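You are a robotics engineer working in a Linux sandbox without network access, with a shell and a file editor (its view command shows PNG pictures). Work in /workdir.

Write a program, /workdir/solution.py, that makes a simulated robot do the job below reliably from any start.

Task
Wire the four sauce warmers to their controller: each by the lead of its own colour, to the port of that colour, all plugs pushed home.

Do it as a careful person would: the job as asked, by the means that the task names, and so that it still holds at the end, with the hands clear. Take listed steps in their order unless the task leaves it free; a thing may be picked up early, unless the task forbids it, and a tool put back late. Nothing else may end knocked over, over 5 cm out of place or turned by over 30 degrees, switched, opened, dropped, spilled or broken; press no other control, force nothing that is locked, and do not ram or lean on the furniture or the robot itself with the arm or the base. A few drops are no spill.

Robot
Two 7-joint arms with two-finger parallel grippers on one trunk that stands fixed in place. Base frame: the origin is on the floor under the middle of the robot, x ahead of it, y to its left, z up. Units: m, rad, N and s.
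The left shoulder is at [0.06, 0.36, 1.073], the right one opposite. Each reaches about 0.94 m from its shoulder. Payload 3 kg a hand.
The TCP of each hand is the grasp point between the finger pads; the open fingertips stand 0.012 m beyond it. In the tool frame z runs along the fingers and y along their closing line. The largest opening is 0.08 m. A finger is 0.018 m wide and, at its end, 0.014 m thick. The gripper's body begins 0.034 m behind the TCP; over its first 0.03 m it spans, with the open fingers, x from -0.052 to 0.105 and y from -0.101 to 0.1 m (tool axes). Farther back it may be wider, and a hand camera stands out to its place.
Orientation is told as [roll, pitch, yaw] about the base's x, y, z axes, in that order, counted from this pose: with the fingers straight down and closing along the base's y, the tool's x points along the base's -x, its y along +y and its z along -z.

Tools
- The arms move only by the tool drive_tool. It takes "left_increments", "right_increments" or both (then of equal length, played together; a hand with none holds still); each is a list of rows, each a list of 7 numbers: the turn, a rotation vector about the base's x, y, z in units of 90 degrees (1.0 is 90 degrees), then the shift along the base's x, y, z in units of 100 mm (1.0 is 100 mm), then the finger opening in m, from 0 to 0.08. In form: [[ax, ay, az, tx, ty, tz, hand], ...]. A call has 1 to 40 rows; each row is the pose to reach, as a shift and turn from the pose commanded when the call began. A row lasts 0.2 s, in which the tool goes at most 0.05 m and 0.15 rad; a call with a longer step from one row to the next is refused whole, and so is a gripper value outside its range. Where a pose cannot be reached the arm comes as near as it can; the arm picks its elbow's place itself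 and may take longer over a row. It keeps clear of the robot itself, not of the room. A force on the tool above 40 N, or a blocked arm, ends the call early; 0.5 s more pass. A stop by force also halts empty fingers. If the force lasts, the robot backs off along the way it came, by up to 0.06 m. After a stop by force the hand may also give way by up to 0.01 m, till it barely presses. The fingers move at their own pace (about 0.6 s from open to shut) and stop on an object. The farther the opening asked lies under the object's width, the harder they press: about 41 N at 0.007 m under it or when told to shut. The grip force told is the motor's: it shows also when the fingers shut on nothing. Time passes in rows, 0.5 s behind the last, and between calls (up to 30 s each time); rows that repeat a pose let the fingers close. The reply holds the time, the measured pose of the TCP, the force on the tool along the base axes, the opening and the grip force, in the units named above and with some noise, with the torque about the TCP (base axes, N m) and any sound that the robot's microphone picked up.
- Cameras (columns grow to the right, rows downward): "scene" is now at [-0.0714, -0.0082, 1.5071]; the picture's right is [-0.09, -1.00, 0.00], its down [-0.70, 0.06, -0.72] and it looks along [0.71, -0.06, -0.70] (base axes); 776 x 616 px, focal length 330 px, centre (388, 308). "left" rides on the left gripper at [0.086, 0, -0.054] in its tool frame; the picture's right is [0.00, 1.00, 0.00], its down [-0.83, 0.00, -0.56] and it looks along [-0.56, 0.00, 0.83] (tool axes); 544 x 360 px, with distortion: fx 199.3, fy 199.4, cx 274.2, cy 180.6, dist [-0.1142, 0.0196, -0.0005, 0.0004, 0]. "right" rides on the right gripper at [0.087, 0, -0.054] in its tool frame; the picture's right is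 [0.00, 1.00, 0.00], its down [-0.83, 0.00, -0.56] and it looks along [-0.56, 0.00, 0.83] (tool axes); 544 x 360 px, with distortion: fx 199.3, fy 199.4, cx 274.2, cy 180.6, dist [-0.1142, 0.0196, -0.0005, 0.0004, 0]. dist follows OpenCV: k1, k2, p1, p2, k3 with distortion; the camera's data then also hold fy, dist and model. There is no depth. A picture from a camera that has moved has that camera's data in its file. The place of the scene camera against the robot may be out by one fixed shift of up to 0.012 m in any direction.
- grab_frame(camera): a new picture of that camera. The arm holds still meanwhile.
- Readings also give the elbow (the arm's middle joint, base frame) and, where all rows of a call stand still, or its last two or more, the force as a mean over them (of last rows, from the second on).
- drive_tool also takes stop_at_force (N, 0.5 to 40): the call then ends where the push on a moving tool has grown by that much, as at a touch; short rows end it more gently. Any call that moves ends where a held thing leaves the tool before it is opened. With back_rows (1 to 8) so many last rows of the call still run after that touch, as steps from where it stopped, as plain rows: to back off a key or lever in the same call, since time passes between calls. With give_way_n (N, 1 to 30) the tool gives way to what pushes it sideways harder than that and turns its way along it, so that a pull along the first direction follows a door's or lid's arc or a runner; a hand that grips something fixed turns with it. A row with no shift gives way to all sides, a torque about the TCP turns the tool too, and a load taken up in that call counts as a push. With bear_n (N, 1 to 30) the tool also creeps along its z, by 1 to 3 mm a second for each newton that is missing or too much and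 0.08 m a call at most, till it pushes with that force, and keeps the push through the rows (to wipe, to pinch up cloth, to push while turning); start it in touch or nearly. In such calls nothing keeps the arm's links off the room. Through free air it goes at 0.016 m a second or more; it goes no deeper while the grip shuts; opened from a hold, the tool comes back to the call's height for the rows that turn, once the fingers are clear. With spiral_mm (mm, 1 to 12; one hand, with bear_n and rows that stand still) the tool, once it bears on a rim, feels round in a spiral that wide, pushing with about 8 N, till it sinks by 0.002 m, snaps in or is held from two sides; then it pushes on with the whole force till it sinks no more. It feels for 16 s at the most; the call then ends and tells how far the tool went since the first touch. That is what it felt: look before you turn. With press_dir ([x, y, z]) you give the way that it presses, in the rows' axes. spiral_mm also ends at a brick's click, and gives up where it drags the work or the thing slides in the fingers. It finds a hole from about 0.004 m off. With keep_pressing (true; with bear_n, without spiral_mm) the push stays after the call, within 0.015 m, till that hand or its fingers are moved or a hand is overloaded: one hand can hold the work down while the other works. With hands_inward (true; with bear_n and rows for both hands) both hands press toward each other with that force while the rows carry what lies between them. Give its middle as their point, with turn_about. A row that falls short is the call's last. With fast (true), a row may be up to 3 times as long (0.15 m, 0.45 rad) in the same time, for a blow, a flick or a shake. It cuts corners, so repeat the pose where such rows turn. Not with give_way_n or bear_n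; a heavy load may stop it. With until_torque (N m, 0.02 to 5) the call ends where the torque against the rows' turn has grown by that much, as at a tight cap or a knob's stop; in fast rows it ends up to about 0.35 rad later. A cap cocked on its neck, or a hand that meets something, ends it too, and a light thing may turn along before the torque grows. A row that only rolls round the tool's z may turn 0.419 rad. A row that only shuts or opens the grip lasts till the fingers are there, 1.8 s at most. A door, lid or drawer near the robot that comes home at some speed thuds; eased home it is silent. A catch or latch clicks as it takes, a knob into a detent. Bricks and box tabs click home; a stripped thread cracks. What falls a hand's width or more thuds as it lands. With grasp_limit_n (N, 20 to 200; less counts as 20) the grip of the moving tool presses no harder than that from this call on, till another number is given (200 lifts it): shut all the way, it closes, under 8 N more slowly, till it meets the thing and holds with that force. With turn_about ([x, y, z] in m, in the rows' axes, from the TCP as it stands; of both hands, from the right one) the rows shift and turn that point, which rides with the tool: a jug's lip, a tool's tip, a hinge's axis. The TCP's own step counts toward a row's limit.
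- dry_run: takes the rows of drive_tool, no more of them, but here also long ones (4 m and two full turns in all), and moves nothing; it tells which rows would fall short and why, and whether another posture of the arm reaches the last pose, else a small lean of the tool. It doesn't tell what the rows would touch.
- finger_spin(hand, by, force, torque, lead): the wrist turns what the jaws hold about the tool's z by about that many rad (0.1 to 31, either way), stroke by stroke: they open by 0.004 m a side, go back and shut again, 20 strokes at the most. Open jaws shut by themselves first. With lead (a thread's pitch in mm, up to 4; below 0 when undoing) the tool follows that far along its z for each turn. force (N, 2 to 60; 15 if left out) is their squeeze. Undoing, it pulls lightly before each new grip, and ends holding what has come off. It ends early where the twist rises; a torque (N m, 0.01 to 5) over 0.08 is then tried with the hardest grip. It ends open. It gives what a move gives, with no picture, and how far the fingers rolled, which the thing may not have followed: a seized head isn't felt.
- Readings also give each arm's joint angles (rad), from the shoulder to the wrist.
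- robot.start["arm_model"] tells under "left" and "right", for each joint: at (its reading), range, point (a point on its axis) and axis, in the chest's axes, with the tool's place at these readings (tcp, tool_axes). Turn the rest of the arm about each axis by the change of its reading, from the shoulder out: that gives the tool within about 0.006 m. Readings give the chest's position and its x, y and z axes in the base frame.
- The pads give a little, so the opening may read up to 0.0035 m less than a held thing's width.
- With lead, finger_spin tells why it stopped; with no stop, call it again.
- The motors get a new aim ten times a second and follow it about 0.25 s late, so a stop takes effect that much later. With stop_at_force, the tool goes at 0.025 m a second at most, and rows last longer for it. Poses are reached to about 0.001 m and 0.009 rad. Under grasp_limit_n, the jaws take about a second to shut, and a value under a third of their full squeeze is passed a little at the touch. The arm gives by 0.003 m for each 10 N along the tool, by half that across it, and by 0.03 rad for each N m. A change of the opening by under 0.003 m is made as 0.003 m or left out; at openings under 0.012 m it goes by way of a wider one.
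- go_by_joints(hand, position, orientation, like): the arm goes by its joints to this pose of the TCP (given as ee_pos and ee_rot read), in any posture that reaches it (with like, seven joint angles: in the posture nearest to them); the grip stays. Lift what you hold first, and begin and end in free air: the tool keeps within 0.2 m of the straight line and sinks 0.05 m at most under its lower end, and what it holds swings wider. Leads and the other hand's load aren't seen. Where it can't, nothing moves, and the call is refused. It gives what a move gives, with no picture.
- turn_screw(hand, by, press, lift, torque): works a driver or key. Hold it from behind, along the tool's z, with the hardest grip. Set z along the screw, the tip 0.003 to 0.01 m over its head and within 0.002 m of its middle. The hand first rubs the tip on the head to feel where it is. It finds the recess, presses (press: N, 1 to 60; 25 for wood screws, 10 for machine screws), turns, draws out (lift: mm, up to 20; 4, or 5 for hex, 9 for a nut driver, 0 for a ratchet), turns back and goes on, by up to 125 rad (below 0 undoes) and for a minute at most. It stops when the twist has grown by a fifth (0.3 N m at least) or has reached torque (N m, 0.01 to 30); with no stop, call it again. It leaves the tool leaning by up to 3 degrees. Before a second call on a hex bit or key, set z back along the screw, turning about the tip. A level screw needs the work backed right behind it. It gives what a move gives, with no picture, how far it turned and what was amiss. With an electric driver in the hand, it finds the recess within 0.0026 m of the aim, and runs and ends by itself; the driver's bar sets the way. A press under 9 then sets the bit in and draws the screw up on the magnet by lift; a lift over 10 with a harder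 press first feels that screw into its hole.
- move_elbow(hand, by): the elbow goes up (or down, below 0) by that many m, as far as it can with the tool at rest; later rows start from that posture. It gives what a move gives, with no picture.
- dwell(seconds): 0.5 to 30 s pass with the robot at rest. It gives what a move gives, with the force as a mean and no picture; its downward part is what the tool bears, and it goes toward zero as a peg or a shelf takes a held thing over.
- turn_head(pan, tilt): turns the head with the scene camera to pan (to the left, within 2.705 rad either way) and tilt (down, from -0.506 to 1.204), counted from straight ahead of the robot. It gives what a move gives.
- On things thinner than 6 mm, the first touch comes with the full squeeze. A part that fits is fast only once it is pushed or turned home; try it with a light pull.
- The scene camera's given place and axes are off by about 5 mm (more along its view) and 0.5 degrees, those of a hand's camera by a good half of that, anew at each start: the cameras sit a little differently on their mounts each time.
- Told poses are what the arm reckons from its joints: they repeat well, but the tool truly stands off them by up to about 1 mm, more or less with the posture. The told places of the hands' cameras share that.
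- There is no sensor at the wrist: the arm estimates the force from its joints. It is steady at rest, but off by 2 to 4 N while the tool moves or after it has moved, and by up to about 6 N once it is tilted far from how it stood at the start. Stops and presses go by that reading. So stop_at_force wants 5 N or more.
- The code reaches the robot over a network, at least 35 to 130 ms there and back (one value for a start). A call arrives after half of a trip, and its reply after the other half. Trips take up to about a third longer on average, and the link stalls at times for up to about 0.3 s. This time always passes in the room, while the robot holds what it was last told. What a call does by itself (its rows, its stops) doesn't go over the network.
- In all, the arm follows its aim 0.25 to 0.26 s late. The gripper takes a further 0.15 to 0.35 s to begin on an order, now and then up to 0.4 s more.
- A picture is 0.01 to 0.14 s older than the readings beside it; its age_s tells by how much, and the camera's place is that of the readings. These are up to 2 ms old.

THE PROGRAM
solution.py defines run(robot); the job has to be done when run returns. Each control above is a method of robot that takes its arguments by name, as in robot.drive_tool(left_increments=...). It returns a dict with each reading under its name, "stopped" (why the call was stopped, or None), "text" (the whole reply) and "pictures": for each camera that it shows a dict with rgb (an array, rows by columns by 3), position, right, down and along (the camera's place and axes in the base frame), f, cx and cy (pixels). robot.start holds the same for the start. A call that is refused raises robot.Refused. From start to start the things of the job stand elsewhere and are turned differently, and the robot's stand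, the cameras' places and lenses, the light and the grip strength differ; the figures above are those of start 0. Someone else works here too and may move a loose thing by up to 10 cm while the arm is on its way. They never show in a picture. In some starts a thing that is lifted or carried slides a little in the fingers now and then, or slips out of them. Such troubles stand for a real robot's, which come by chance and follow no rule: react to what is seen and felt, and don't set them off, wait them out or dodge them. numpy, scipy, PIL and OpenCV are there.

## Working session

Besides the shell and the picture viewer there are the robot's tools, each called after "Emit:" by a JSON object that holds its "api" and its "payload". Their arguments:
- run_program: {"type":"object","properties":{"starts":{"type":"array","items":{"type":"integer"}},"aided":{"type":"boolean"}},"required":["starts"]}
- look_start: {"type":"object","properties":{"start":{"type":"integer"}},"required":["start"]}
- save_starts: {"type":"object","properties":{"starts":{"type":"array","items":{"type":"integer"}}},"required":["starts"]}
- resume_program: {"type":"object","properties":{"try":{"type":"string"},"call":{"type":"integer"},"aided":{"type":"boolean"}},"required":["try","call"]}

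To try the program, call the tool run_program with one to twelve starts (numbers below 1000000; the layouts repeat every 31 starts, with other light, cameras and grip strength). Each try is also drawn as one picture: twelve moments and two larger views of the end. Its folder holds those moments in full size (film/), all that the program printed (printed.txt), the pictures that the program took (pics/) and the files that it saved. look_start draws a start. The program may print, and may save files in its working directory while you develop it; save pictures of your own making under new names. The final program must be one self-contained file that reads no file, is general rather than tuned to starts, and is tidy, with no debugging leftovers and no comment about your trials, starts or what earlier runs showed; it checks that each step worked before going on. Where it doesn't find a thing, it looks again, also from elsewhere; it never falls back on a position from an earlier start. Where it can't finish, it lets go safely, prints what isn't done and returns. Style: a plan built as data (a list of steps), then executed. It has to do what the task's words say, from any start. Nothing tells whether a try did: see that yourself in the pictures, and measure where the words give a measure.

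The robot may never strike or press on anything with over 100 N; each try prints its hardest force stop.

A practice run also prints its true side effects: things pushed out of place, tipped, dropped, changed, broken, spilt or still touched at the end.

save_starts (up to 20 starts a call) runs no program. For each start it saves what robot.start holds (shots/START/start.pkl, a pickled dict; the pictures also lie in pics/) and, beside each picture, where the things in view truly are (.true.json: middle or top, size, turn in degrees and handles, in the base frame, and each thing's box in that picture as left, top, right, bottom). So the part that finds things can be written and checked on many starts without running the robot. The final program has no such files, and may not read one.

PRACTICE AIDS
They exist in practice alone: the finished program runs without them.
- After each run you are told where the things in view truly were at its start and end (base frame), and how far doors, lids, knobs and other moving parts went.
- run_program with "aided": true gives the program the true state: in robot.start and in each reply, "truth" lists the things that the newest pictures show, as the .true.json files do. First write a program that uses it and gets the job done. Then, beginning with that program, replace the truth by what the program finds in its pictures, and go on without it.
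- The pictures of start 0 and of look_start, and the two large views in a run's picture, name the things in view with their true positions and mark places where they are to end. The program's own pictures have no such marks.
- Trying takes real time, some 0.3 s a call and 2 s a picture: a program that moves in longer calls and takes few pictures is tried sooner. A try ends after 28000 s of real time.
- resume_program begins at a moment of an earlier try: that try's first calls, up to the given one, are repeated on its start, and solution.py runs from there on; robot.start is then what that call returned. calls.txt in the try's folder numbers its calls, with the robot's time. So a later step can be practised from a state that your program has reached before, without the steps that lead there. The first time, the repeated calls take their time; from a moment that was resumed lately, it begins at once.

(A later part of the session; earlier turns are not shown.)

View /workdir/dev/a.png

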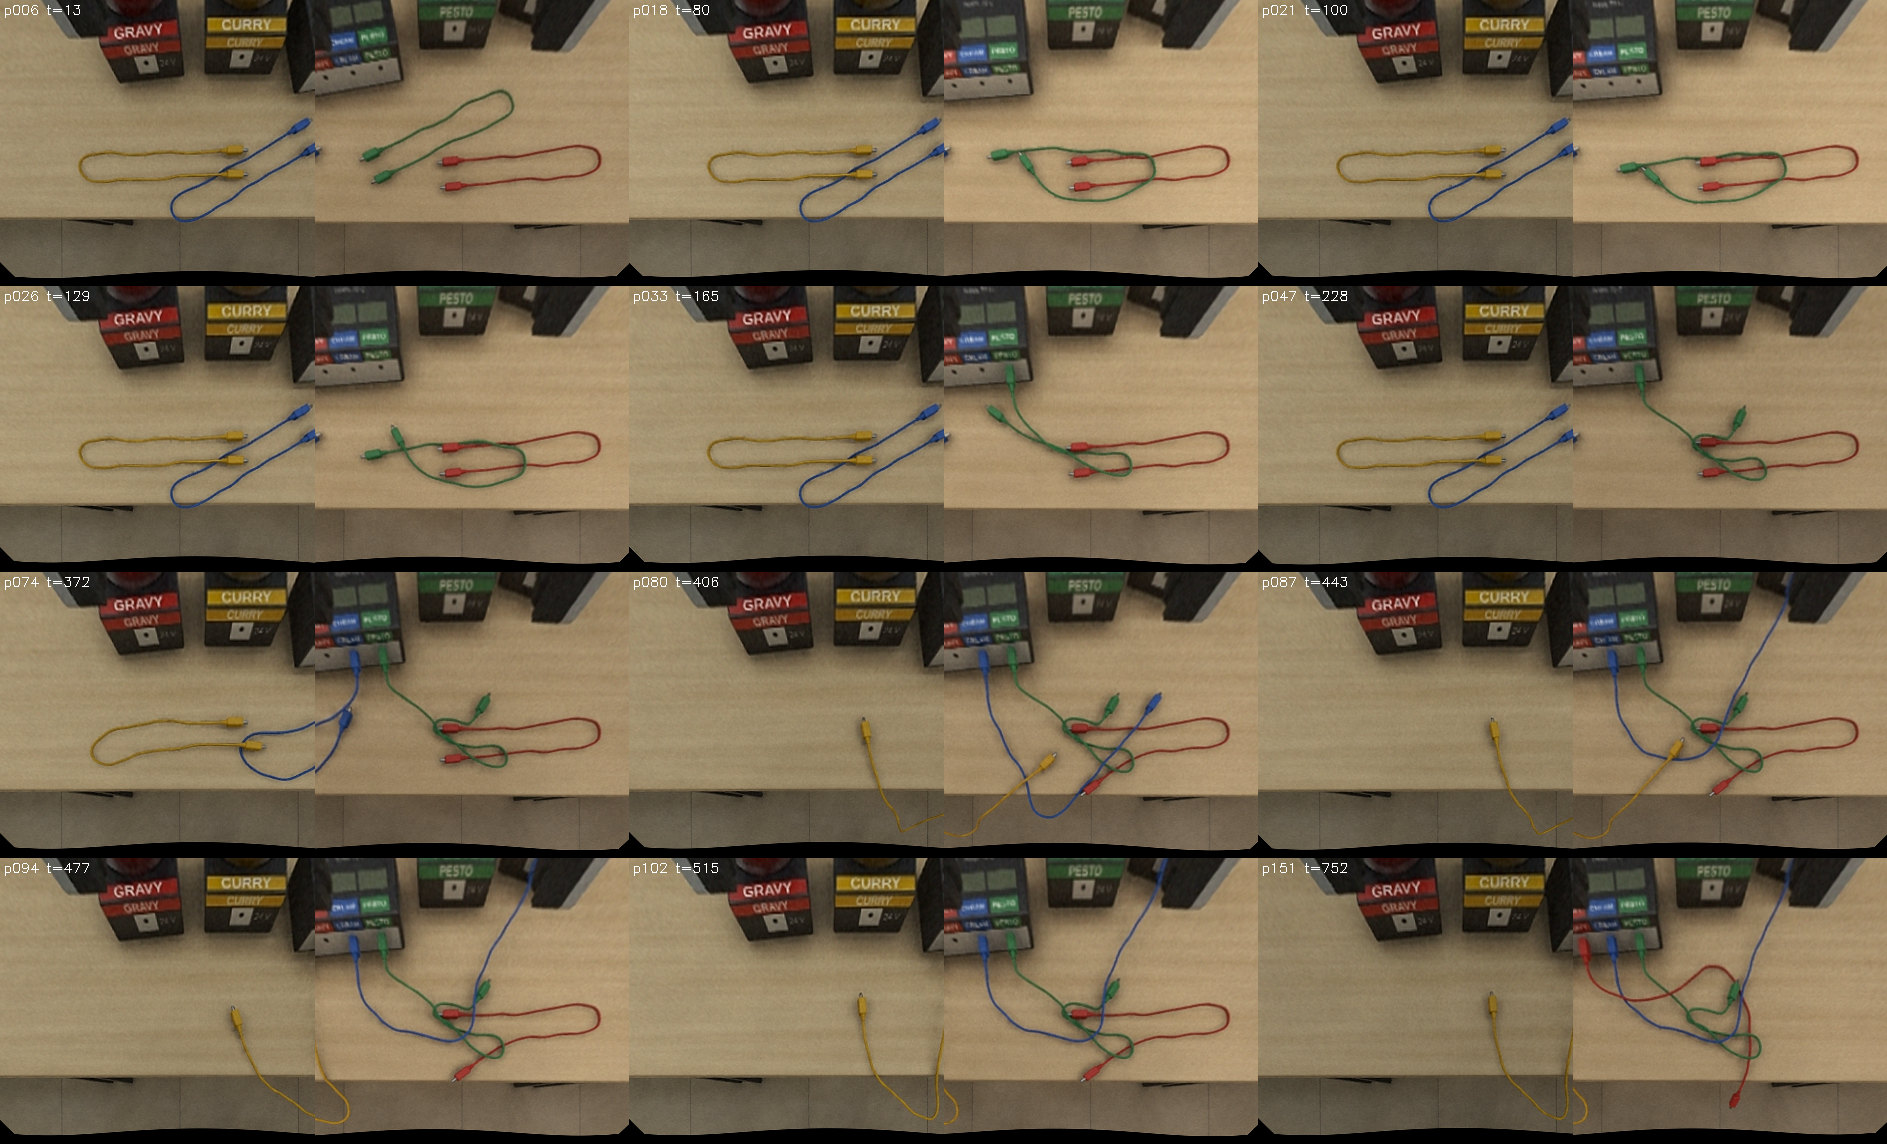

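```bash
cd /workdir/dev && wc -l p*.py x_*.py && cat p0_head.py p1_vision.py
```

```text
   99 p0_head.py
  429 p1_vision.py
  120 p2_plugs.py
   97 p3_space.py
  101 p4_arm.py
  165 p5_bench.py
  345 p6_job.py
   26 x_log.py
   20 x_tail.py
 1402 total
"""Wire four sauce warmers to their controller, each by the lead of its own colour.

The hand cameras are first calibrated on the robot's own fingertips. The boxes and
plugs are then found by fitting their shapes to the pictures. The plan is a list of
steps, one for each socket: fetch a plug of its colour, push it home, check the seat.
"""
import copy
import itertools
import math
from dataclasses import dataclass, field, replace

import cv2
import numpy as np
from scipy.optimize import least_squares
from scipy.spatial.transform import Rotation

HANDS = ("left", "right")
SIDE = {"left": 1, "right": -1}
UP = np.array([0.0, 0.0, 1.0])
CONTROLLER = "controller"      # the warmers go by their colours

# Sizes of the things, in metres.
BENCH_HEIGHT = 0.74            # first guess for the search; then measured by touch
SOCKET_HEIGHT = 0.0342         # over the table
BASE_HEIGHT = 0.062            # of the controller, and of a warmer without its pot
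WARMER_SIZE = 0.13, 0.115      # depth and width
CONTROLLER_SIZE = 0.12, 0.2
POT_SETBACK = 0.077            # of the pot's axis behind the warmer's front
POT = (0.043, 0.12), (0.012, 0.137)   # radius and top of the pot and of its knob
PORT_PITCH = 0.0444
PLUG_HALF_WIDTH = 0.0065
PLUG_HALF_LENGTH = 0.0135      # of the square body
PLUG_TIP = 0.0235              # from the middle of the body
PLUG_TAIL = 0.0245
PIN_LENGTH = PLUG_TIP - PLUG_HALF_LENGTH
LEAD_LENGTH = 0.52

# The hand.
FINGERTIP = 0.012              # beyond the TCP
FINGER_GAP = 0.026             # opening that goes round a plug
SHOULDER = np.array([0.06, 0.36, 1.073])
TILT = 0.3                     # at work; keeps the gripper's body back from the pots

# Colours as (log red/green, log green/blue).
WOOD = np.array([0.18, 0.27])
COLOURS = {
    "green": np.array([-0.50, 0.42]),
    "blue": np.array([-0.37, -0.50]),
    "yellow": np.array([0.32, 1.15]),
    "red": np.array([1.00, 0.20]),
}


# ---------------------------------------------------------------- geometry

def heading(yaw):
    return np.array([math.cos(yaw), math.sin(yaw), 0.0])


def leftward(yaw):
    return heading(yaw + math.pi / 2)


def wrap(angle):
    return (angle + math.pi) % (2 * math.pi) - math.pi


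def turned(order, angles):
    return Rotation.from_euler(order, angles).as_matrix()


def frame(axes, origin):
    matrix = np.eye(4)
    matrix[:3, :3], matrix[:3, 3] = axes, origin
    return matrix


def carry(matrix, points):
    """Points given in a frame, as seen from outside it."""
    return np.asarray(points) @ matrix[:3, :3].T + matrix[:3, 3]


def grid(*axes):
    return np.array(list(itertools.product(*axes)), float)


def ramp(values, low, high):
    return np.clip((values - low) / (high - low), 0.0, 1.0)


FINGERS_DOWN = np.diag([-1.0, 1.0, -1.0])


def told_tool(readings, hand):
    """The tool's frame from a set of readings."""
    axes = turned("xyz", readings[hand + "_ee_rot"]) @ FINGERS_DOWN
    return frame(axes, readings[hand + "_ee_pos"])


# ---------------------------------------------------------------- cameras

def picture_frame(picture):
    axes = np.column_stack([picture[key] for key in ("right", "down", "along")])
    return frame(Rotation.from_matrix(axes).as_matrix(), picture["position"])


class Eye:
    """What is known of one hand camera: its place on the tool and its colour cast."""

    def __init__(self, readings, hand):
        camera = picture_frame(readings["pictures"][hand])
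        self.told_mount = np.linalg.inv(told_tool(readings, hand)) @ camera
        self.mount = self.told_mount
        self.cast = np.zeros(2)


def sample(image, pixels):
    """Bilinear samples of an image; zero outside it."""
    flat = np.ascontiguousarray(pixels, np.float32).reshape(-1, pixels.shape[-2], 2)
    return cv2.remap(image, flat, None, cv2.INTER_LINEAR).reshape(pixels.shape[:-1])


class View:
    """One picture of a hand camera, with maps of what each pixel shows."""

    def __init__(self, picture, eye, opening):
        self.picture, self.eye, self.opening = picture, eye, opening
        self.tool = picture_frame(picture) @ np.linalg.inv(eye.told_mount)
        self.camera = self.tool @ eye.mount
        rgb = cv2.GaussianBlur(picture["rgb"].astype(np.float32), (0, 0), 0.6)
        logs = np.log(rgb + 5.0)
        self.chroma = logs[..., :2] - logs[..., 1:]
        self.maps = {"light": np.log(rgb.mean(2) + 10.0)}
        for colour in COLOURS:
            self.maps[colour] = self.likeness(colour)
        self.maps["any"] = np.max([self.maps[colour] for colour in COLOURS], axis=0)
        self.clear = self.past_the_hand()

    def likeness(self, colour):
        """How much each pixel is of this colour rather than wood or grey, 0 to 1."""
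        plain = WOOD * (0.4 if colour == "blue" else 1.0)
        way = COLOURS[colour] - plain
        off = self.chroma - (self.eye.cast + plain).astype(np.float32)
        along = off @ way / (way @ way)
        across = np.abs(off @ [way[1], -way[0]]) / (way @ way)
        pure = ramp(across / np.maximum(along, 0.3), 0.9, 0.55)
        return (ramp(along, 0.25, 0.75) * pure).astype(np.float32)

    def past_the_hand(self):
        """1 where the view isn't blocked by the camera's own hand."""
        clear = np.ones(self.chroma.shape[:2], np.float32)
        half = self.opening / 2
        for side in (1, -1):
            pad = grid([-0.0095, 0.0095], side * (half + np.array([0.0, 0.0135])), [-0.008, 0.0095])
            root = grid([-0.011, 0.011], side * (half + np.array([0.008, 0.028])), [-0.026, -0.04])
            neck = grid([-0.010, 0.010], side * (half + np.array([0.005, 0.0145])), [-0.007])
            for part in (pad, np.vstack([neck, root])):
                self.blank(clear, carry(self.tool, part))
        rim = self.project(carry(self.tool, grid([0.016], np.linspace(-0.11, 0.11, 23), [-0.030])))
        width, height = clear.shape[::-1]
        body = np.vstack([[0, rim[0, 1]], rim, [width, rim[-1, 1]], [width, height], [0, height]])
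        cv2.fillPoly(clear, [np.round(body).astype(np.int32)], 0.0)
        return clear

    def blank(self, mask, corners):
        """Zero a mask where a convex solid covers the picture."""
        corners = corners[(corners - self.camera[:3, 3]) @ self.camera[:3, 2] > 0.02]
        if len(corners) > 2:
            halfway = (corners[:, None] + corners).reshape(-1, 3) / 2
            pixels = np.clip(self.project(halfway), -2000, 2000).astype(np.float32)
            cv2.fillConvexPoly(mask, np.round(cv2.convexHull(pixels)).astype(np.int32), 0.0)

    def without(self, solids):
        """The same view with these convex solids masked out."""
        view = copy.copy(self)
        view.clear = self.clear.copy()
        for corners in solids:
            self.blank(view.clear, corners)
        return view

    def seen_from(self, tool):
        """The same view, as if the tool had stood in this frame."""
        view = copy.copy(self)
        view.tool, view.camera = tool, tool @ self.eye.mount
        return view

    def project(self, points, camera=None):
        camera = self.camera if camera is None else camera
        local = (np.asarray(points) - camera[:3, 3]) @ camera[:3, :3]
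        depth = np.maximum(local[..., 2], 1e-3)
        x, y = np.clip(local[..., 0] / depth, -4, 4), np.clip(local[..., 1] / depth, -4, 4)
        k1, k2, p1, p2, k3 = self.picture.get("dist", np.zeros(5))
        r2 = x * x + y * y
        radial = 1 + r2 * (k1 + r2 * (k2 + r2 * k3))
        u = x * radial + 2 * p1 * x * y + p2 * (r2 + 2 * x * x)
        v = y * radial + 2 * p2 * x * y + p1 * (r2 + 2 * y * y)
        fx, fy = self.picture["f"], self.picture.get("fy", self.picture["f"])
        return np.stack([fx * u + self.picture["cx"], fy * v + self.picture["cy"]], -1)

    def look_up(self, name, points):
        """A map's values at points in space, and whether the points are in view."""
        pixels = self.project(points)
        return sample(self.maps[name], pixels), sample(self.clear, pixels) > 0.99


def measure_cast(view, table_z):
    """The camera's colour cast, from the table top right ahead of it."""
    x, y = view.camera[:2, 3]
    patch = grid(x + np.linspace(0.06, 0.17, 23), y + np.linspace(-0.2, 0.2, 41), [table_z])
    pixels = view.project(patch)
    chroma = [np.median(sample(np.ascontiguousarray(view.chroma[..., k]), pixels)) for k in (0, 1)]
    return np.clip(np.array(chroma) - WOOD, -0.12, 0.12)


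# ---------------------------------------------------------------- fitting edges

@dataclass
class Edges:
    """Points on the edges of a model; each map rises in the direction `rise`."""
    points: list = field(default_factory=list)
    along: list = field(default_factory=list)
    rise: list = field(default_factory=list)
    maps: list = field(default_factory=list)

    def add(self, point, along, rise, name):
        self.points.append(point)
        self.along.append(along)
        self.rise.append(rise)
        self.maps.append(name)

    def line(self, start, end, rise, name, count):
        start, end = np.array(start), np.array(end)
        for point in np.linspace(start, end, count):
            self.add(point, (end - start) / np.linalg.norm(end - start), rise, name)


def trace_edges(view, edges, place, reach, camera=None, masked=True):
    """Where the picture shows each edge point: pixel, normal, and whether it was found."""
    points = np.array(edges.points)
    pixels = view.project(carry(place, points), camera)
    along = view.project(carry(place, points + 1e-4 * np.array(edges.along)), camera) - pixels
    rise = view.project(carry(place, points + 1e-4 * np.array(edges.rise)), camera) - pixels
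    normal = along[:, ::-1] * [1, -1] / (np.linalg.norm(along, axis=1, keepdims=True) + 1e-9)
    normal *= np.sign((normal * rise).sum(1, keepdims=True))
    steps = np.arange(-reach - 1, reach + 1.01, 0.5)
    track = pixels[:, None] + steps[:, None] * normal[:, None]
    profile = np.zeros(track.shape[:2])
    for name in set(edges.maps):
        mine = np.array(edges.maps) == name
        profile[mine] = sample(view.maps[name], track[mine])
    slope = profile[:, 4:] - profile[:, :-4]
    steps = steps[2:-2]
    best = np.argmax(slope * (1 - 0.3 * (steps / reach) ** 2), axis=1)
    peak = slope[np.arange(len(best)), best]
    near = np.abs(steps - steps[best][:, None]) <= 2
    weight = np.clip(slope - 0.5 * peak[:, None], 0, None) * near + 1e-9 * near
    shift = (weight * steps).sum(1) / weight.sum(1)
    found = peak > 0.15
    if masked:
        beside = pixels[:, None] + np.array([-2, 0, 2])[:, None] * normal[:, None]
        visible = sample(view.clear, beside).min(1) > 0.99
    else:
        visible = np.ones(len(points), bool)
    return pixels + shift[:, None] * normal, normal, found & visible, visible


def place_of(state):
    """The frame of a thing from its position, yaw and upward pitch."""
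    return frame(turned("ZY", [state[3], -state[4]]), state[:3])


def fit_edges(views, model, start, doubt, reaches, expected, masked=True):
    """Move a thing till the edges of its model lie on those in the views.

    The state is position, yaw and pitch; doubt tells how far each may stray. Two more
    numbers take up how far light and colour bleed over an edge. Returns the state and
    the share of the visible edge points (at least of those expected) that agree.
    """
    start, doubt = np.array([*start, 0.0, 0.0]), np.array([*doubt, 0.3, 0.4])

    def misfit(state, traced):
        errors, place = [(state - start) / doubt], place_of(state)
        for view, points, is_light, (pixels, normal, found, _) in traced:
            off = ((view.project(carry(place, points)) - pixels) * normal).sum(1)
            errors.append((off + np.where(is_light, state[5], state[6]))[found] / 0.6)
        return np.concatenate(errors)

    def soften(squares, scale):
        ratio = np.where(np.arange(len(squares)) < len(start), 0.0, squares / scale)
        cost = np.where(ratio > 0, scale * np.log1p(ratio), squares)
        return np.array([cost, 1 / (1 + ratio), 0 * squares])

    state = start
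    for reach in reaches:
        place, traced = place_of(state), []
        for view in views:
            edges = model(view, place)
            traced.append((view, np.array(edges.points), np.array(edges.maps) == "light",
                           trace_edges(view, edges, place, reach, masked=masked)))
        state = least_squares(misfit, state, args=(traced,), max_nfev=25,
                              loss=lambda squares: soften(squares, max(1, reach / 2) ** 2),
                              x_scale=[0.001, 0.001, 0.001, 0.02, 0.02, 0.3, 0.3]).x
    visible = sum(trace[3].sum() for *_, trace in traced)
    agreeing = np.sum(np.abs(misfit(state, traced)[len(start):]) < 1.7)
    return state[:5], agreeing / max(visible, expected)


def pad_edges(opening):
    """The tip and the outer edge of the black finger pads, in the tool frame."""
    edges = Edges()
    x, tip, outer = 0.0088, 0.0087, 0.0091
    for side in (1, -1):
        y = side * (opening / 2 + np.array([0.0025, outer - 0.0015, outer]))
        edges.line((x, y[0], tip), (x, y[1], tip), (0, 0, 1), "light", 6)
        edges.line((x, y[2], -0.004), (x, y[2], tip - 0.002), (0, side, 0), "light", 8)
    return edges


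def find_pad_shift(view, edges, part):
    """The shift in pixels that best lays one pad's edges on the picture."""
    points = np.array(edges.points)[part]
    inner, outer = (view.project(carry(view.tool, points + step * np.array(edges.rise)[part]))
                    for step in (-0.0009, 0.0009))
    shifts = grid(np.arange(-26, 27), np.arange(-26, 27))
    light = view.maps["light"]
    dark = sample(light, inner + shifts[:, None])
    step = np.minimum(sample(light, outer + shifts[:, None]) - dark, 0.6)
    score = np.minimum(step[:, :6].mean(1), step[:, 6:].mean(1)) + 0.5 * step.mean(1)
    return shifts[np.argmax(score - 0.3 * dark.mean(1))]


def calibrate_mount(views):
    """The camera's true place on the tool, from its own pads; None if they don't fit."""
    told = views[0].eye.told_mount

    def mount(change):
        return frame(Rotation.from_rotvec(change[3:]).as_matrix() @ told[:3, :3], told[:3, 3] + change[:3])

    def misfit(change, targets):
        errors = [change / ([0.008] * 3 + [0.008] * 3)]
        for view, edges, (pixels, normal, found, _) in zip(views, models, targets):
            seen = view.project(edges.points, mount(change))
            errors.append(((seen - pixels) * normal).sum(1)[found] / 0.5)
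        return np.concatenate(errors)

    models = [pad_edges(view.opening) for view in views]
    targets = []
    for view, edges in zip(views, models):
        _, normal, _, everywhere = trace_edges(view, edges, view.tool, 3, masked=False)
        pixels = view.project(carry(view.tool, edges.points))
        for part in (slice(0, 14), slice(14, 28)):
            pixels[part] += find_pad_shift(view, edges, part)
        targets.append((pixels, normal, everywhere, everywhere))
    change = np.zeros(6)
    for reach in (4, 3, 3):
        change = least_squares(misfit, change, args=(targets,), loss="soft_l1", x_scale=0.001).x
        targets = [trace_edges(view, edges, view.tool, reach, view.tool @ mount(change), False)
                   for view, edges in zip(views, models)]
    change = least_squares(misfit, change, args=(targets,), loss="cauchy", x_scale=0.001).x
    agreeing = np.sum(np.abs(misfit(change, targets)[6:]) < 1.6) / (28 * len(views))
    return mount(change) if agreeing > 0.75 and np.abs(change[:3]).max() < 0.012 else None


# ---------------------------------------------------------------- searching the table

def match_on_table(views, groups, score, area, step, yaws, table_z):
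    """Slide a pattern over the table at several turns.

    groups is a list of (map name, points); score turns the groups' mean values into
    one number. Returns the best score and its yaw for each place, and the places.
    """
    margin = int(max(np.linalg.norm(points[:, :2], axis=1).max() for _, points in groups) / step) + 2
    xs = np.arange(area[0] - margin * step, area[1] + margin * step, step)
    ys = np.arange(area[2] - margin * step, area[3] + margin * step, step)
    plane = np.stack(np.meshgrid(xs, ys, [table_z], indexing="ij"), -1)[:, :, 0]
    rows, columns = len(xs) - 2 * margin, len(ys) - 2 * margin
    layers = {}
    for name, points in groups:
        for z in set(points[:, 2]):
            if (name, z) not in layers:
                layers[name, z] = [view.look_up(name, plane + z * UP) for view in views]
    for key, seen in layers.items():
        layers[key] = [np.dstack([value * visible, visible]).astype(np.float32) for value, visible in seen]
    best, best_yaw = np.full((rows, columns), -1.0), np.zeros((rows, columns))
    for yaw, index in itertools.product(yaws, range(len(views))):
        means, shown = [], 1.0
        for name, points in groups:
            cells = np.round(points @ turned("z", yaw).T / step).astype(int) + margin
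            total = np.zeros((rows, columns, 2), np.float32)
            for (i, j, _), z in zip(cells, points[:, 2]):
                total += layers[name, z][index][i:i + rows, j:j + columns]
            means.append(total[..., 0] / np.maximum(total[..., 1], 1))
            shown = np.minimum(shown, total[..., 1] / len(points))
        value = score(*means) * ramp(shown, 0.15, 0.6)
        better = value > best
        best[better], best_yaw[better] = value[better], yaw
    return best, best_yaw, plane[margin:-margin, margin:-margin]


def peaks(best, best_yaw, places, spacing, least, count):
    """The strongest separate matches as (score, place, yaw)."""
    best, found = best.copy(), []
    while len(found) < count and best.max() > least:
        cell = np.unravel_index(np.argmax(best), best.shape)
        found.append((best[cell], places[cell].copy(), best_yaw[cell]))
        best[np.linalg.norm(places - places[cell], axis=2) < spacing] = -1
    return found


def around(point, radius):
    return point[0] - radius, point[0] + radius, point[1] - radius, point[1] + radius


# ---------------------------------------------------------------- boxes

@dataclass
class Box:
    """A warmer or the controller. Its origin is on the front face, level with the sockets;
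    x points into the box, y to the left."""
    colours: tuple              # of its sockets, from left to right
    origin: np.ndarray
    yaw: float

    @property
    def is_warmer(self):
        return len(self.colours) == 1

    @property
    def place(self):
        return frame(turned("z", self.yaw), self.origin)

    def offsets(self):
        count = len(self.colours)
        return PORT_PITCH * ((count - 1) / 2 - np.arange(count))

    def socket(self, colour):
        return self.origin + leftward(self.yaw) * self.offsets()[self.colours.index(colour)]

    def edges(self):
        edges = Edges()
        if self.is_warmer:
            plate, top, bottom, label, counts = 0.0165, 0.0095, -0.0159, 0.0558, (8, 18)
        else:
            plate, top, bottom, label, counts = 0.095, 0.0115, -0.0255, 0.0205, (30, 6)
        inner = plate - 0.003
        edges.line((0, -inner, bottom), (0, inner, bottom), (0, 0, 1), "light", counts[0])
        if self.is_warmer:
            edges.line((0, -inner, top), (0, inner, top), (0, 0, -1), "light", counts[0])
        for side in (1, -1):
            edges.line((0, side * plate, bottom + 0.003), (0, side * plate, top - 0.003),
                       (0, -side, 0), "light", 8)
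        for colour, y in zip(self.colours, self.offsets()):
            for z, rise in ((0.0114 if self.is_warmer else 0.0122, 1), (0.0253, -1)):
                edges.line((0, y - label + 0.003, z), (0, y + label - 0.003, z), (0, 0, rise), colour, counts[1])
            for side in (1, -1):
                edges.line((0, y + side * label, 0.015), (0, y + side * label, 0.023), (0, -side, 0), colour, 4)
            for angle in np.arange(12) * math.pi / 6:
                out = np.array([0, math.cos(angle), math.sin(angle)])
                edges.add([0, y, 0] + 0.003 * out, np.cross([1, 0, 0], out), out, "light")
        return edges


def face_points(ys, zs):
    return grid([0.0], ys, SOCKET_HEIGHT + np.array(zs))


def warmer_pattern(colour):
    """A coloured band on the front and the top, over a light plate in a dark face."""
    band = face_points([-0.05, -0.042, -0.034, 0.034, 0.042, 0.05], [0.019])
    top = grid([0.012], [-0.05, -0.042, 0.042, 0.05], [BASE_HEIGHT])
    groups = [(colour, np.vstack([band, top])),
              (colour, face_points([-0.045, -0.03, 0.03, 0.045], [0.004, -0.012])),
              ("light", face_points([-0.011, -0.007, 0.007, 0.011], [0.004, -0.003, -0.011])),
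              ("light", np.vstack([face_points([-0.024, 0.024, 0.04], [0.004, -0.003, -0.011]),
                                   face_points([-0.01, 0.0, 0.01], [-0.023])]))]

    def score(on_label, off_label, on_plate, off_plate):
        label, plate = on_label - off_label, (on_plate - off_plate) / 0.9
        return np.minimum(label, plate) + 0.2 * (label + np.minimum(plate, 1.2))

    return groups, score


def controller_pattern():
    """A row of labels of all four colours, with no colour round it."""
    ports = PORT_PITCH * (np.arange(4) - 1.5)
    ys = np.concatenate([ports - 0.016, ports + 0.016])
    row = np.vstack([face_points(ys, [0.017]), grid([0.008, 0.02], ys, [BASE_HEIGHT])])
    beside = np.vstack([face_points(ys, [0.006]), grid([0.032], ys, [BASE_HEIGHT]),
                        grid([0.008, 0.02], [-0.096, 0.096], [BASE_HEIGHT])])

    def score(off_row, *on_row):
        return np.sum(on_row, axis=0) * ramp(np.min(on_row, axis=0), 0.0, 0.06) - off_row

    return [("any", beside)] + [(colour, row) for colour in COLOURS], score


def read_port_colours(views, box):
    """The order of the colours over the controller's ports, from left to right."""
    strength = {}
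    for port, colour in itertools.product(range(4), COLOURS):
        label = grid([0.0], PORT_PITCH * (1.5 - port) + np.linspace(-0.016, 0.016, 9), [0.015, 0.019, 0.023])
        seen = [view.look_up(colour, carry(box.place, label)) for view in views]
        strength[port, colour] = sum((value * visible).sum() for value, visible in seen)
    return max(itertools.permutations(COLOURS),
               key=lambda order: sum(strength[pair] for pair in enumerate(order)))


def fit_box(views, box, reaches=(4, 3, 2), height_doubt=0.003):
    """Refine a box on the edges of its front. Returns it and the share of edges that agree."""
    edges = box.edges()
    state, agreeing = fit_edges(views, lambda view, place: edges, [*box.origin, box.yaw, 0.0],
                                [0.02, 0.02, height_doubt, 0.15, 1e-4], reaches, 40)
    return Box(box.colours, state[:3], state[3]), agreeing


def find_box(views, name, area, table_z):
    """The controller or the warmer of a colour, if it stands in the area; else None."""
    groups, score = controller_pattern() if name == CONTROLLER else warmer_pattern(name)
    matches = match_on_table(views, groups, score, area, 0.003, np.radians(np.arange(-49, 50, 7)), table_z)
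    fits = []
    for _, place, yaw in peaks(*matches, 0.008, 0.25, 4):
        box = Box((name,), place + SOCKET_HEIGHT * UP, yaw)
        if name == CONTROLLER:
            box.colours = read_port_colours(views, box)
        fits.append(fit_box(views, box, (5, 3, 2), 0.001))
    box, agreeing = max(fits, key=lambda fit: fit[1], default=(None, 0))
    return box if agreeing > 0.4 else None
```

```bash
cd /workdir/dev && cat p2_plugs.py p3_space.py p4_arm.py
```

```text
# ---------------------------------------------------------------- plugs

@dataclass
class Plug:
    """A plug. Its origin is the middle of its body; x points along the pin."""
    colour: str
    origin: np.ndarray
    yaw: float
    pitch: float = 0.0

    @property
    def place(self):
        return place_of([*self.origin, self.yaw, self.pitch])


def plug_outline(view, place, colour):
    """Those edges of a plug's rounded body that bound it in a view."""
    radius = 0.002
    half = np.array([PLUG_HALF_LENGTH, PLUG_HALF_WIDTH, PLUG_HALF_WIDTH]) - radius
    camera = carry(np.linalg.inv(place), view.camera[:3, 3])
    lead = grid(np.linspace(-0.04, -PLUG_HALF_LENGTH, 14), [0], [0]) - camera
    edges = Edges()
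    for axis, signs in itertools.product(range(3), grid([1, -1], [1, -1])):
        corner = np.insert(signs, axis, 0)
        if np.sum((corner * camera > half)[corner != 0]) != 1:
            continue
        along = np.eye(3)[axis]
        for share in np.linspace(-0.9, 0.9, 9 if axis == 0 else 5):
            point = half * (corner + share * along)
            ray = (point - camera) / np.linalg.norm(point - camera)
            out = np.cross(along, ray)
            out *= np.sign(out @ corner) / np.linalg.norm(out)
            if np.linalg.norm(np.cross(lead, ray), axis=1).min() > 0.0022:
                edges.add(point + radius * out, along, -out, colour)
    return edges


def fit_plug(views, plug, doubt, reaches=(4, 3, 2), masked=True):
    """Refine a plug on its outline. Returns it and the share of the outline that agrees."""
    state, agreeing = fit_edges(views, lambda view, place: plug_outline(view, place, plug.colour),
                                [*plug.origin, plug.yaw, plug.pitch], doubt, reaches, 18, masked)
    return Plug(plug.colour, state[:3], *state[3:]), agreeing


def plug_pattern(colour):
    """A body of the colour, wider than a lead, with the lead going on at one end only."""
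    def points(xs, ys):
        return colour, grid(xs, ys, [PLUG_HALF_WIDTH])

    body = [points([-0.01, -0.003, 0.003, 0.01], [y]) for y in (-0.0045, 0.0, 0.0045)]
    beside = colour, grid([-0.02, -0.007, 0.007, 0.02], [-0.014, 0.014], [PLUG_HALF_WIDTH])

    def score(right, middle, left, off_body, tail, nose):
        filled = np.minimum(np.minimum(right, left), middle)
        return filled * (0.8 + 0.4 * (tail - nose)) - 0.6 * off_body

    return body + [beside, points([-0.019, -0.023, -0.027], [0.0]), points([0.019, 0.023, 0.027], [0.0])], score


def lead_end(view, plug):
    """Above zero where the picture shows the lead at the plug's tail, below where at its pin."""
    shown = []
    for way in (-1, 1):
        fan = grid(way * np.array([0.020, 0.023, 0.026, 0.030, 0.035, 0.04]), np.linspace(-1, 1, 7), [0.0])
        fan[:, 1] *= 0.35 * (np.abs(fan[:, 0]) - 0.016)
        fan[:, 2] = -0.1 * (np.abs(fan[:, 0]) - 0.02)
        value, _ = view.look_up(plug.colour, carry(plug.place, fan))
        shown.append(value.reshape(-1, 7).max(1).mean())
    return shown[0] - shown[1]


def find_plugs(views, colour, area, table_z):
    """The plugs of a colour that lie on the table in an area, the surest first."""
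    groups, score = plug_pattern(colour)
    matches = match_on_table(views, groups, score, area, 0.002, np.radians(np.arange(0, 360, 15)), table_z)
    fits = []
    for match, place, yaw in peaks(*matches, 0.008, 0.4, 8):
        rough = Plug(colour, place + PLUG_HALF_WIDTH * UP, yaw)
        seeing = [view for view in views if view.look_up(colour, rough.origin[None])[1][0]]
        if seeing:
            view = min(seeing, key=lambda view: np.linalg.norm(view.camera[:3, 3] - place))
            plug, agreeing = fit_plug([view], rough, [0.005, 0.005, 0.0003, 0.3, 0.01])
            if lead_end(view, plug) < 0:
                plug = replace(plug, yaw=wrap(plug.yaw + math.pi))
            if agreeing > 0.5:
                fits.append((match + agreeing, plug))
    found = []
    for _, plug in sorted(fits, key=lambda fit: -fit[0]):
        if all(distance_from_plug(other, plug.origin) > 0.004 for other in found):
            found.append(plug)
    return found


def fit_held_plug(view, held):
    """The plug between the fingers, from a TCP that stands level at work; None if it isn't seen."""
    view = view.seen_from(Pose(np.zeros(3), 0.0).place)
    edges = plug_outline(view, held.place, held.colour)
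    across = np.abs(np.array(edges.along)[:, 1]) > 0.5
    points, inward = np.array(edges.points)[across], 0.001 * np.array(edges.rise)[across]

    def contrast(plug):
        inside, outside = (view.look_up(held.colour, carry(plug.place, points + step))[0] for step in (inward, -inward))
        return np.mean(inside - outside) - 15 * abs(plug.origin[2] - held.origin[2]) - 0.3 * abs(plug.pitch - held.pitch)

    guesses = [Plug(held.colour, held.origin + up * UP, 0.0, held.pitch + pitch)
               for up, pitch in grid(np.linspace(-0.009, 0.009, 19), np.linspace(-0.42, 0.42, 15))]
    plug, agreeing = fit_plug([view], max(guesses, key=contrast), [0.001, 0.0015, 0.003, 0.005, 0.1], (3, 2), False)
    return plug if agreeing > 0.5 else None


def measure_seat(views, box, colour):
    """How far the plug of a colour stands out of its socket on a box; None if there is none."""
    views = [view.seen_from(np.linalg.inv(box.place) @ view.tool) for view in views]
    y = box.offsets()[box.colours.index(colour)]
    fits = [fit_plug(views, Plug(colour, np.array([-PLUG_HALF_LENGTH - gap, y, 0.0]), 0.0),
                     [0.003, 0.0007, 0.0003, 0.04, 0.04], (3, 2)) for gap in (0.0, 0.004, 0.008)]
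    plug, agreeing = max(fits, key=lambda fit: fit[1])
    return -plug.origin[0] - PLUG_HALF_LENGTH if agreeing > 0.5 else None


# ---------------------------------------------------------------- room for the hand

@dataclass(frozen=True)
class Pose:
    """A pose of the tool. Tilt swings the fingers ahead; roll turns it about the heading."""
    position: np.ndarray
    yaw: float
    tilt: float = TILT
    roll: float = 0.0

    @property
    def place(self):
        return frame(turned("ZXY", [self.yaw, self.roll, -self.tilt]) @ FINGERS_DOWN, self.position)

    def shifted(self, ahead=0.0, left=0.0, up=0.0):
        shift = ahead * heading(self.yaw) + left * leftward(self.yaw) + up * UP
        return replace(self, position=self.position + shift)

    def at_height(self, z):
        return self.shifted(up=z - self.position[2])

    def steps_to(self, goal, stride, turn=0.13):
        """Evenly spaced poses up to the goal."""
        first, last = (np.array([*pose.position, pose.yaw, pose.tilt, pose.roll]) for pose in (self, goal))
        change = last - first
        count = math.ceil(max(np.linalg.norm(change[:3]) / stride, np.linalg.norm(change[3:]) / turn, 1))
        return [Pose(state[:3], *state[3:]) for state in np.linspace(first, last, count + 1)[1:]]


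def hand_points():
    """Points over the gripper's body, its camera and the wrist, in the tool frame."""
    points = [grid([0.075, 0.093, 0.11], [-0.02, 0.0, 0.02], [-0.04, -0.06, -0.08])]
    for y in np.linspace(-0.102, 0.102, 21):
        front = np.interp(abs(y), [0.018, 0.102], [-0.052, -0.021])
        back = np.interp(abs(y), [0.03, 0.102], [0.032, 0.021])
        points.append(grid(np.linspace(front, back, 5), [y], [-0.034]))
        points.append(grid([front, back], [y], [-0.055, -0.075, -0.1]))
    for angle in np.arange(12) * math.pi / 6:
        points.append(grid([0.05 * math.cos(angle)], [0.05 * math.sin(angle)], [-0.11, -0.14]))
    return np.vstack(points)


HAND_POINTS = hand_points()


def finger_points(opening):
    """Points over both fingers, in the tool frame."""
    tips = grid([-0.009, 0.009], opening / 2 + np.array([0.0, 0.014]), [FINGERTIP, 0.006, 0.0, -0.01])
    roots = grid([-0.011, 0.011], [opening / 2 + 0.027], [-0.024])
    one = np.vstack([tips, roots])
    return np.vstack([one, one * [1, -1, 1]])


def outside_by(excess):
    """Distance from a solid, given how far points lie beyond each of its bounds."""
    return np.linalg.norm(np.maximum(excess, 0), axis=-1) + np.minimum(excess.max(-1), 0)


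def distance_from_box(box, points):
    local = carry(np.linalg.inv(box.place), points) + SOCKET_HEIGHT * UP
    depth, width = WARMER_SIZE if box.is_warmer else CONTROLLER_SIZE
    half = np.array([depth, width, BASE_HEIGHT]) / 2
    distance = outside_by(np.abs(local - half * [1, 0, 1]) - half)
    if box.is_warmer:
        from_axis = np.hypot(local[..., 0] - POT_SETBACK, local[..., 1])
        for radius, top in POT:
            distance = np.minimum(distance, outside_by(np.stack([from_axis - radius, local[..., 2] - top], -1)))
    return distance


def distance_from_plug(plug, points):
    local = carry(np.linalg.inv(plug.place), points)
    return outside_by(np.abs(local) - [PLUG_TIP, PLUG_HALF_WIDTH, PLUG_HALF_WIDTH])


def plug_corners(plug):
    """Corner points round a plug, in the base frame."""
    return carry(plug.place, grid([-PLUG_TAIL, PLUG_TIP], [-0.008, 0.008], [-0.008, 0.008]))


def box_outlines(box):
    """Corner points of each convex part of a box, in the base frame."""
    depth, width = WARMER_SIZE if box.is_warmer else CONTROLLER_SIZE
    parts = [grid([0, depth], [-width / 2, width / 2], [0.004, BASE_HEIGHT])]
    if box.is_warmer:
        (radius, top), _ = POT
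        ring = [heading(angle) * (radius + 0.004) + [POT_SETBACK, 0, 0] for angle in np.arange(12) * math.pi / 6]
        parts.append(np.vstack([ring + BASE_HEIGHT * UP, ring + top * UP]))
    return [carry(box.place, part - SOCKET_HEIGHT * UP) for part in parts]


def pose_holding(held, goal, roll=0.0):
    """The pose that brings a held plug level to where the goal is."""
    position = goal.origin - turned("ZXY", [goal.yaw, roll, held.pitch]) @ held.origin
    return Pose(position, goal.yaw, TILT - held.pitch, roll)


# ---------------------------------------------------------------- arms

class Trouble(Exception):
    """Something didn't go as planned; the robot has to look again."""


class Arm:
    """One arm with its gripper and its camera."""

    def __init__(self, robot, hand):
        self.robot, self.hand, self.side = robot, hand, SIDE[hand]
        self.eye = Eye(robot.start, hand)
        self.pose = Pose(np.zeros(3), 0.0)
        self.read(robot.start)
        self.asked_opening = min(self.opening, 0.08)
        self.held = None            # the plug in the fingers, as fit_held_plug tells it

    def read(self, reply):
        tool = told_tool(reply, self.hand)
        yaw, roll, pitch = Rotation.from_matrix(tool[:3, :3] @ FINGERS_DOWN).as_euler("ZXY")
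        self.pose = Pose(tool[:3, 3], self.pose.yaw + wrap(yaw - self.pose.yaw), -pitch, roll)
        self.opening = reply[self.hand + "_opening"]
        self.force = np.array(reply[self.hand + "_wrist_force"])

    def unwound(self, pose):
        """The same pose, with the count of turns that suits the wrist."""
        middle = -0.87 * self.side
        return replace(pose, yaw=middle + wrap(pose.yaw - middle))

    def spare_reach(self, pose):
        """Roughly how much farther the arm could stretch at this pose; below zero it falls short."""
        if abs(self.unwound(pose).yaw + 0.87 * self.side) > 2.95:
            return -1.0
        along = pose.place[:3, 2]
        wrist = pose.position - 0.207 * along - SHOULDER * [1, self.side, 1]
        return 0.712 - math.hypot(wrist @ along, np.linalg.norm(np.cross(wrist, along)) - 0.088)

    def can_follow(self, corners):
        """Whether the arm could go through these poses from where it is."""
        corners = [self.unwound(pose) for pose in corners]
        poses = [pose for start, goal in zip([self.pose, *corners], corners) for pose in start.steps_to(goal, 0.3, 0.8)]
        try:
            reply = self.robot.dry_run(**self.rows(poses))
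        except self.robot.Refused:
            return False
        return f"{self.hand} hand would fall short" not in reply

    def rows(self, poses):
        """The increments that lead from the present pose through these."""
        start = self.pose.place
        rows = []
        for pose in poses:
            turn = Rotation.from_matrix(pose.place[:3, :3] @ start[:3, :3].T).as_rotvec() / (math.pi / 2)
            shift = (pose.position - self.pose.position) / 0.1
            rows.append([float(value) for value in (*turn, *shift, self.asked_opening)])
        return {self.hand + "_increments": rows}

    def drive(self, poses, **options):
        reply = self.robot.drive_tool(**self.rows(poses), **options)
        self.read(reply)
        return reply

    def path(self, corners, stride):
        poses = []
        for start, goal in zip([self.pose, *corners], corners):
            poses += start.steps_to(goal, stride) + [goal]
        return poses[:-1]

    def go(self, *corners, stride=0.04, opening=None):
        """Move through free air along straight legs; raises Trouble if it doesn't arrive."""
        if opening is not None:
            self.asked_opening = opening
        poses = self.path([self.unwound(pose) for pose in corners], stride)
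        for first in range(0, len(poses), 20):
            batch = poses[first:first + 20]
            reply = self.drive(batch)
            if reply["stopped"]:
                raise Trouble(f"the {self.hand} arm was stopped: {reply['stopped']}")
            goal = batch[-1]
            if np.linalg.norm(self.pose.position - goal.position) > 0.006 or abs(self.pose.yaw - goal.yaw) > 0.06:
                raise Trouble(f"the {self.hand} arm fell short")

    def lower(self, depth, force=8.0):
        """Go straight down gently; tells whether something was touched on the way."""
        count = max(1, math.ceil(depth / 0.004))
        reply = self.nudge([-UP * depth * (k + 1) / count for k in range(count)], stop_at_force=force)
        return bool(reply["stopped"])

    def nudge(self, shifts, **options):
        """Shift the aim as it stands, one row for each shift."""
        return self.drive([replace(self.pose, position=self.pose.position + shift) for shift in shifts], **options)

    def grip(self, opening):
        self.asked_opening = opening
        self.drive([self.pose] * 2)

    def look(self):
        picture = self.robot.grab_frame(camera=self.hand)["pictures"][self.hand]
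        return View(picture, self.eye, self.opening)
```

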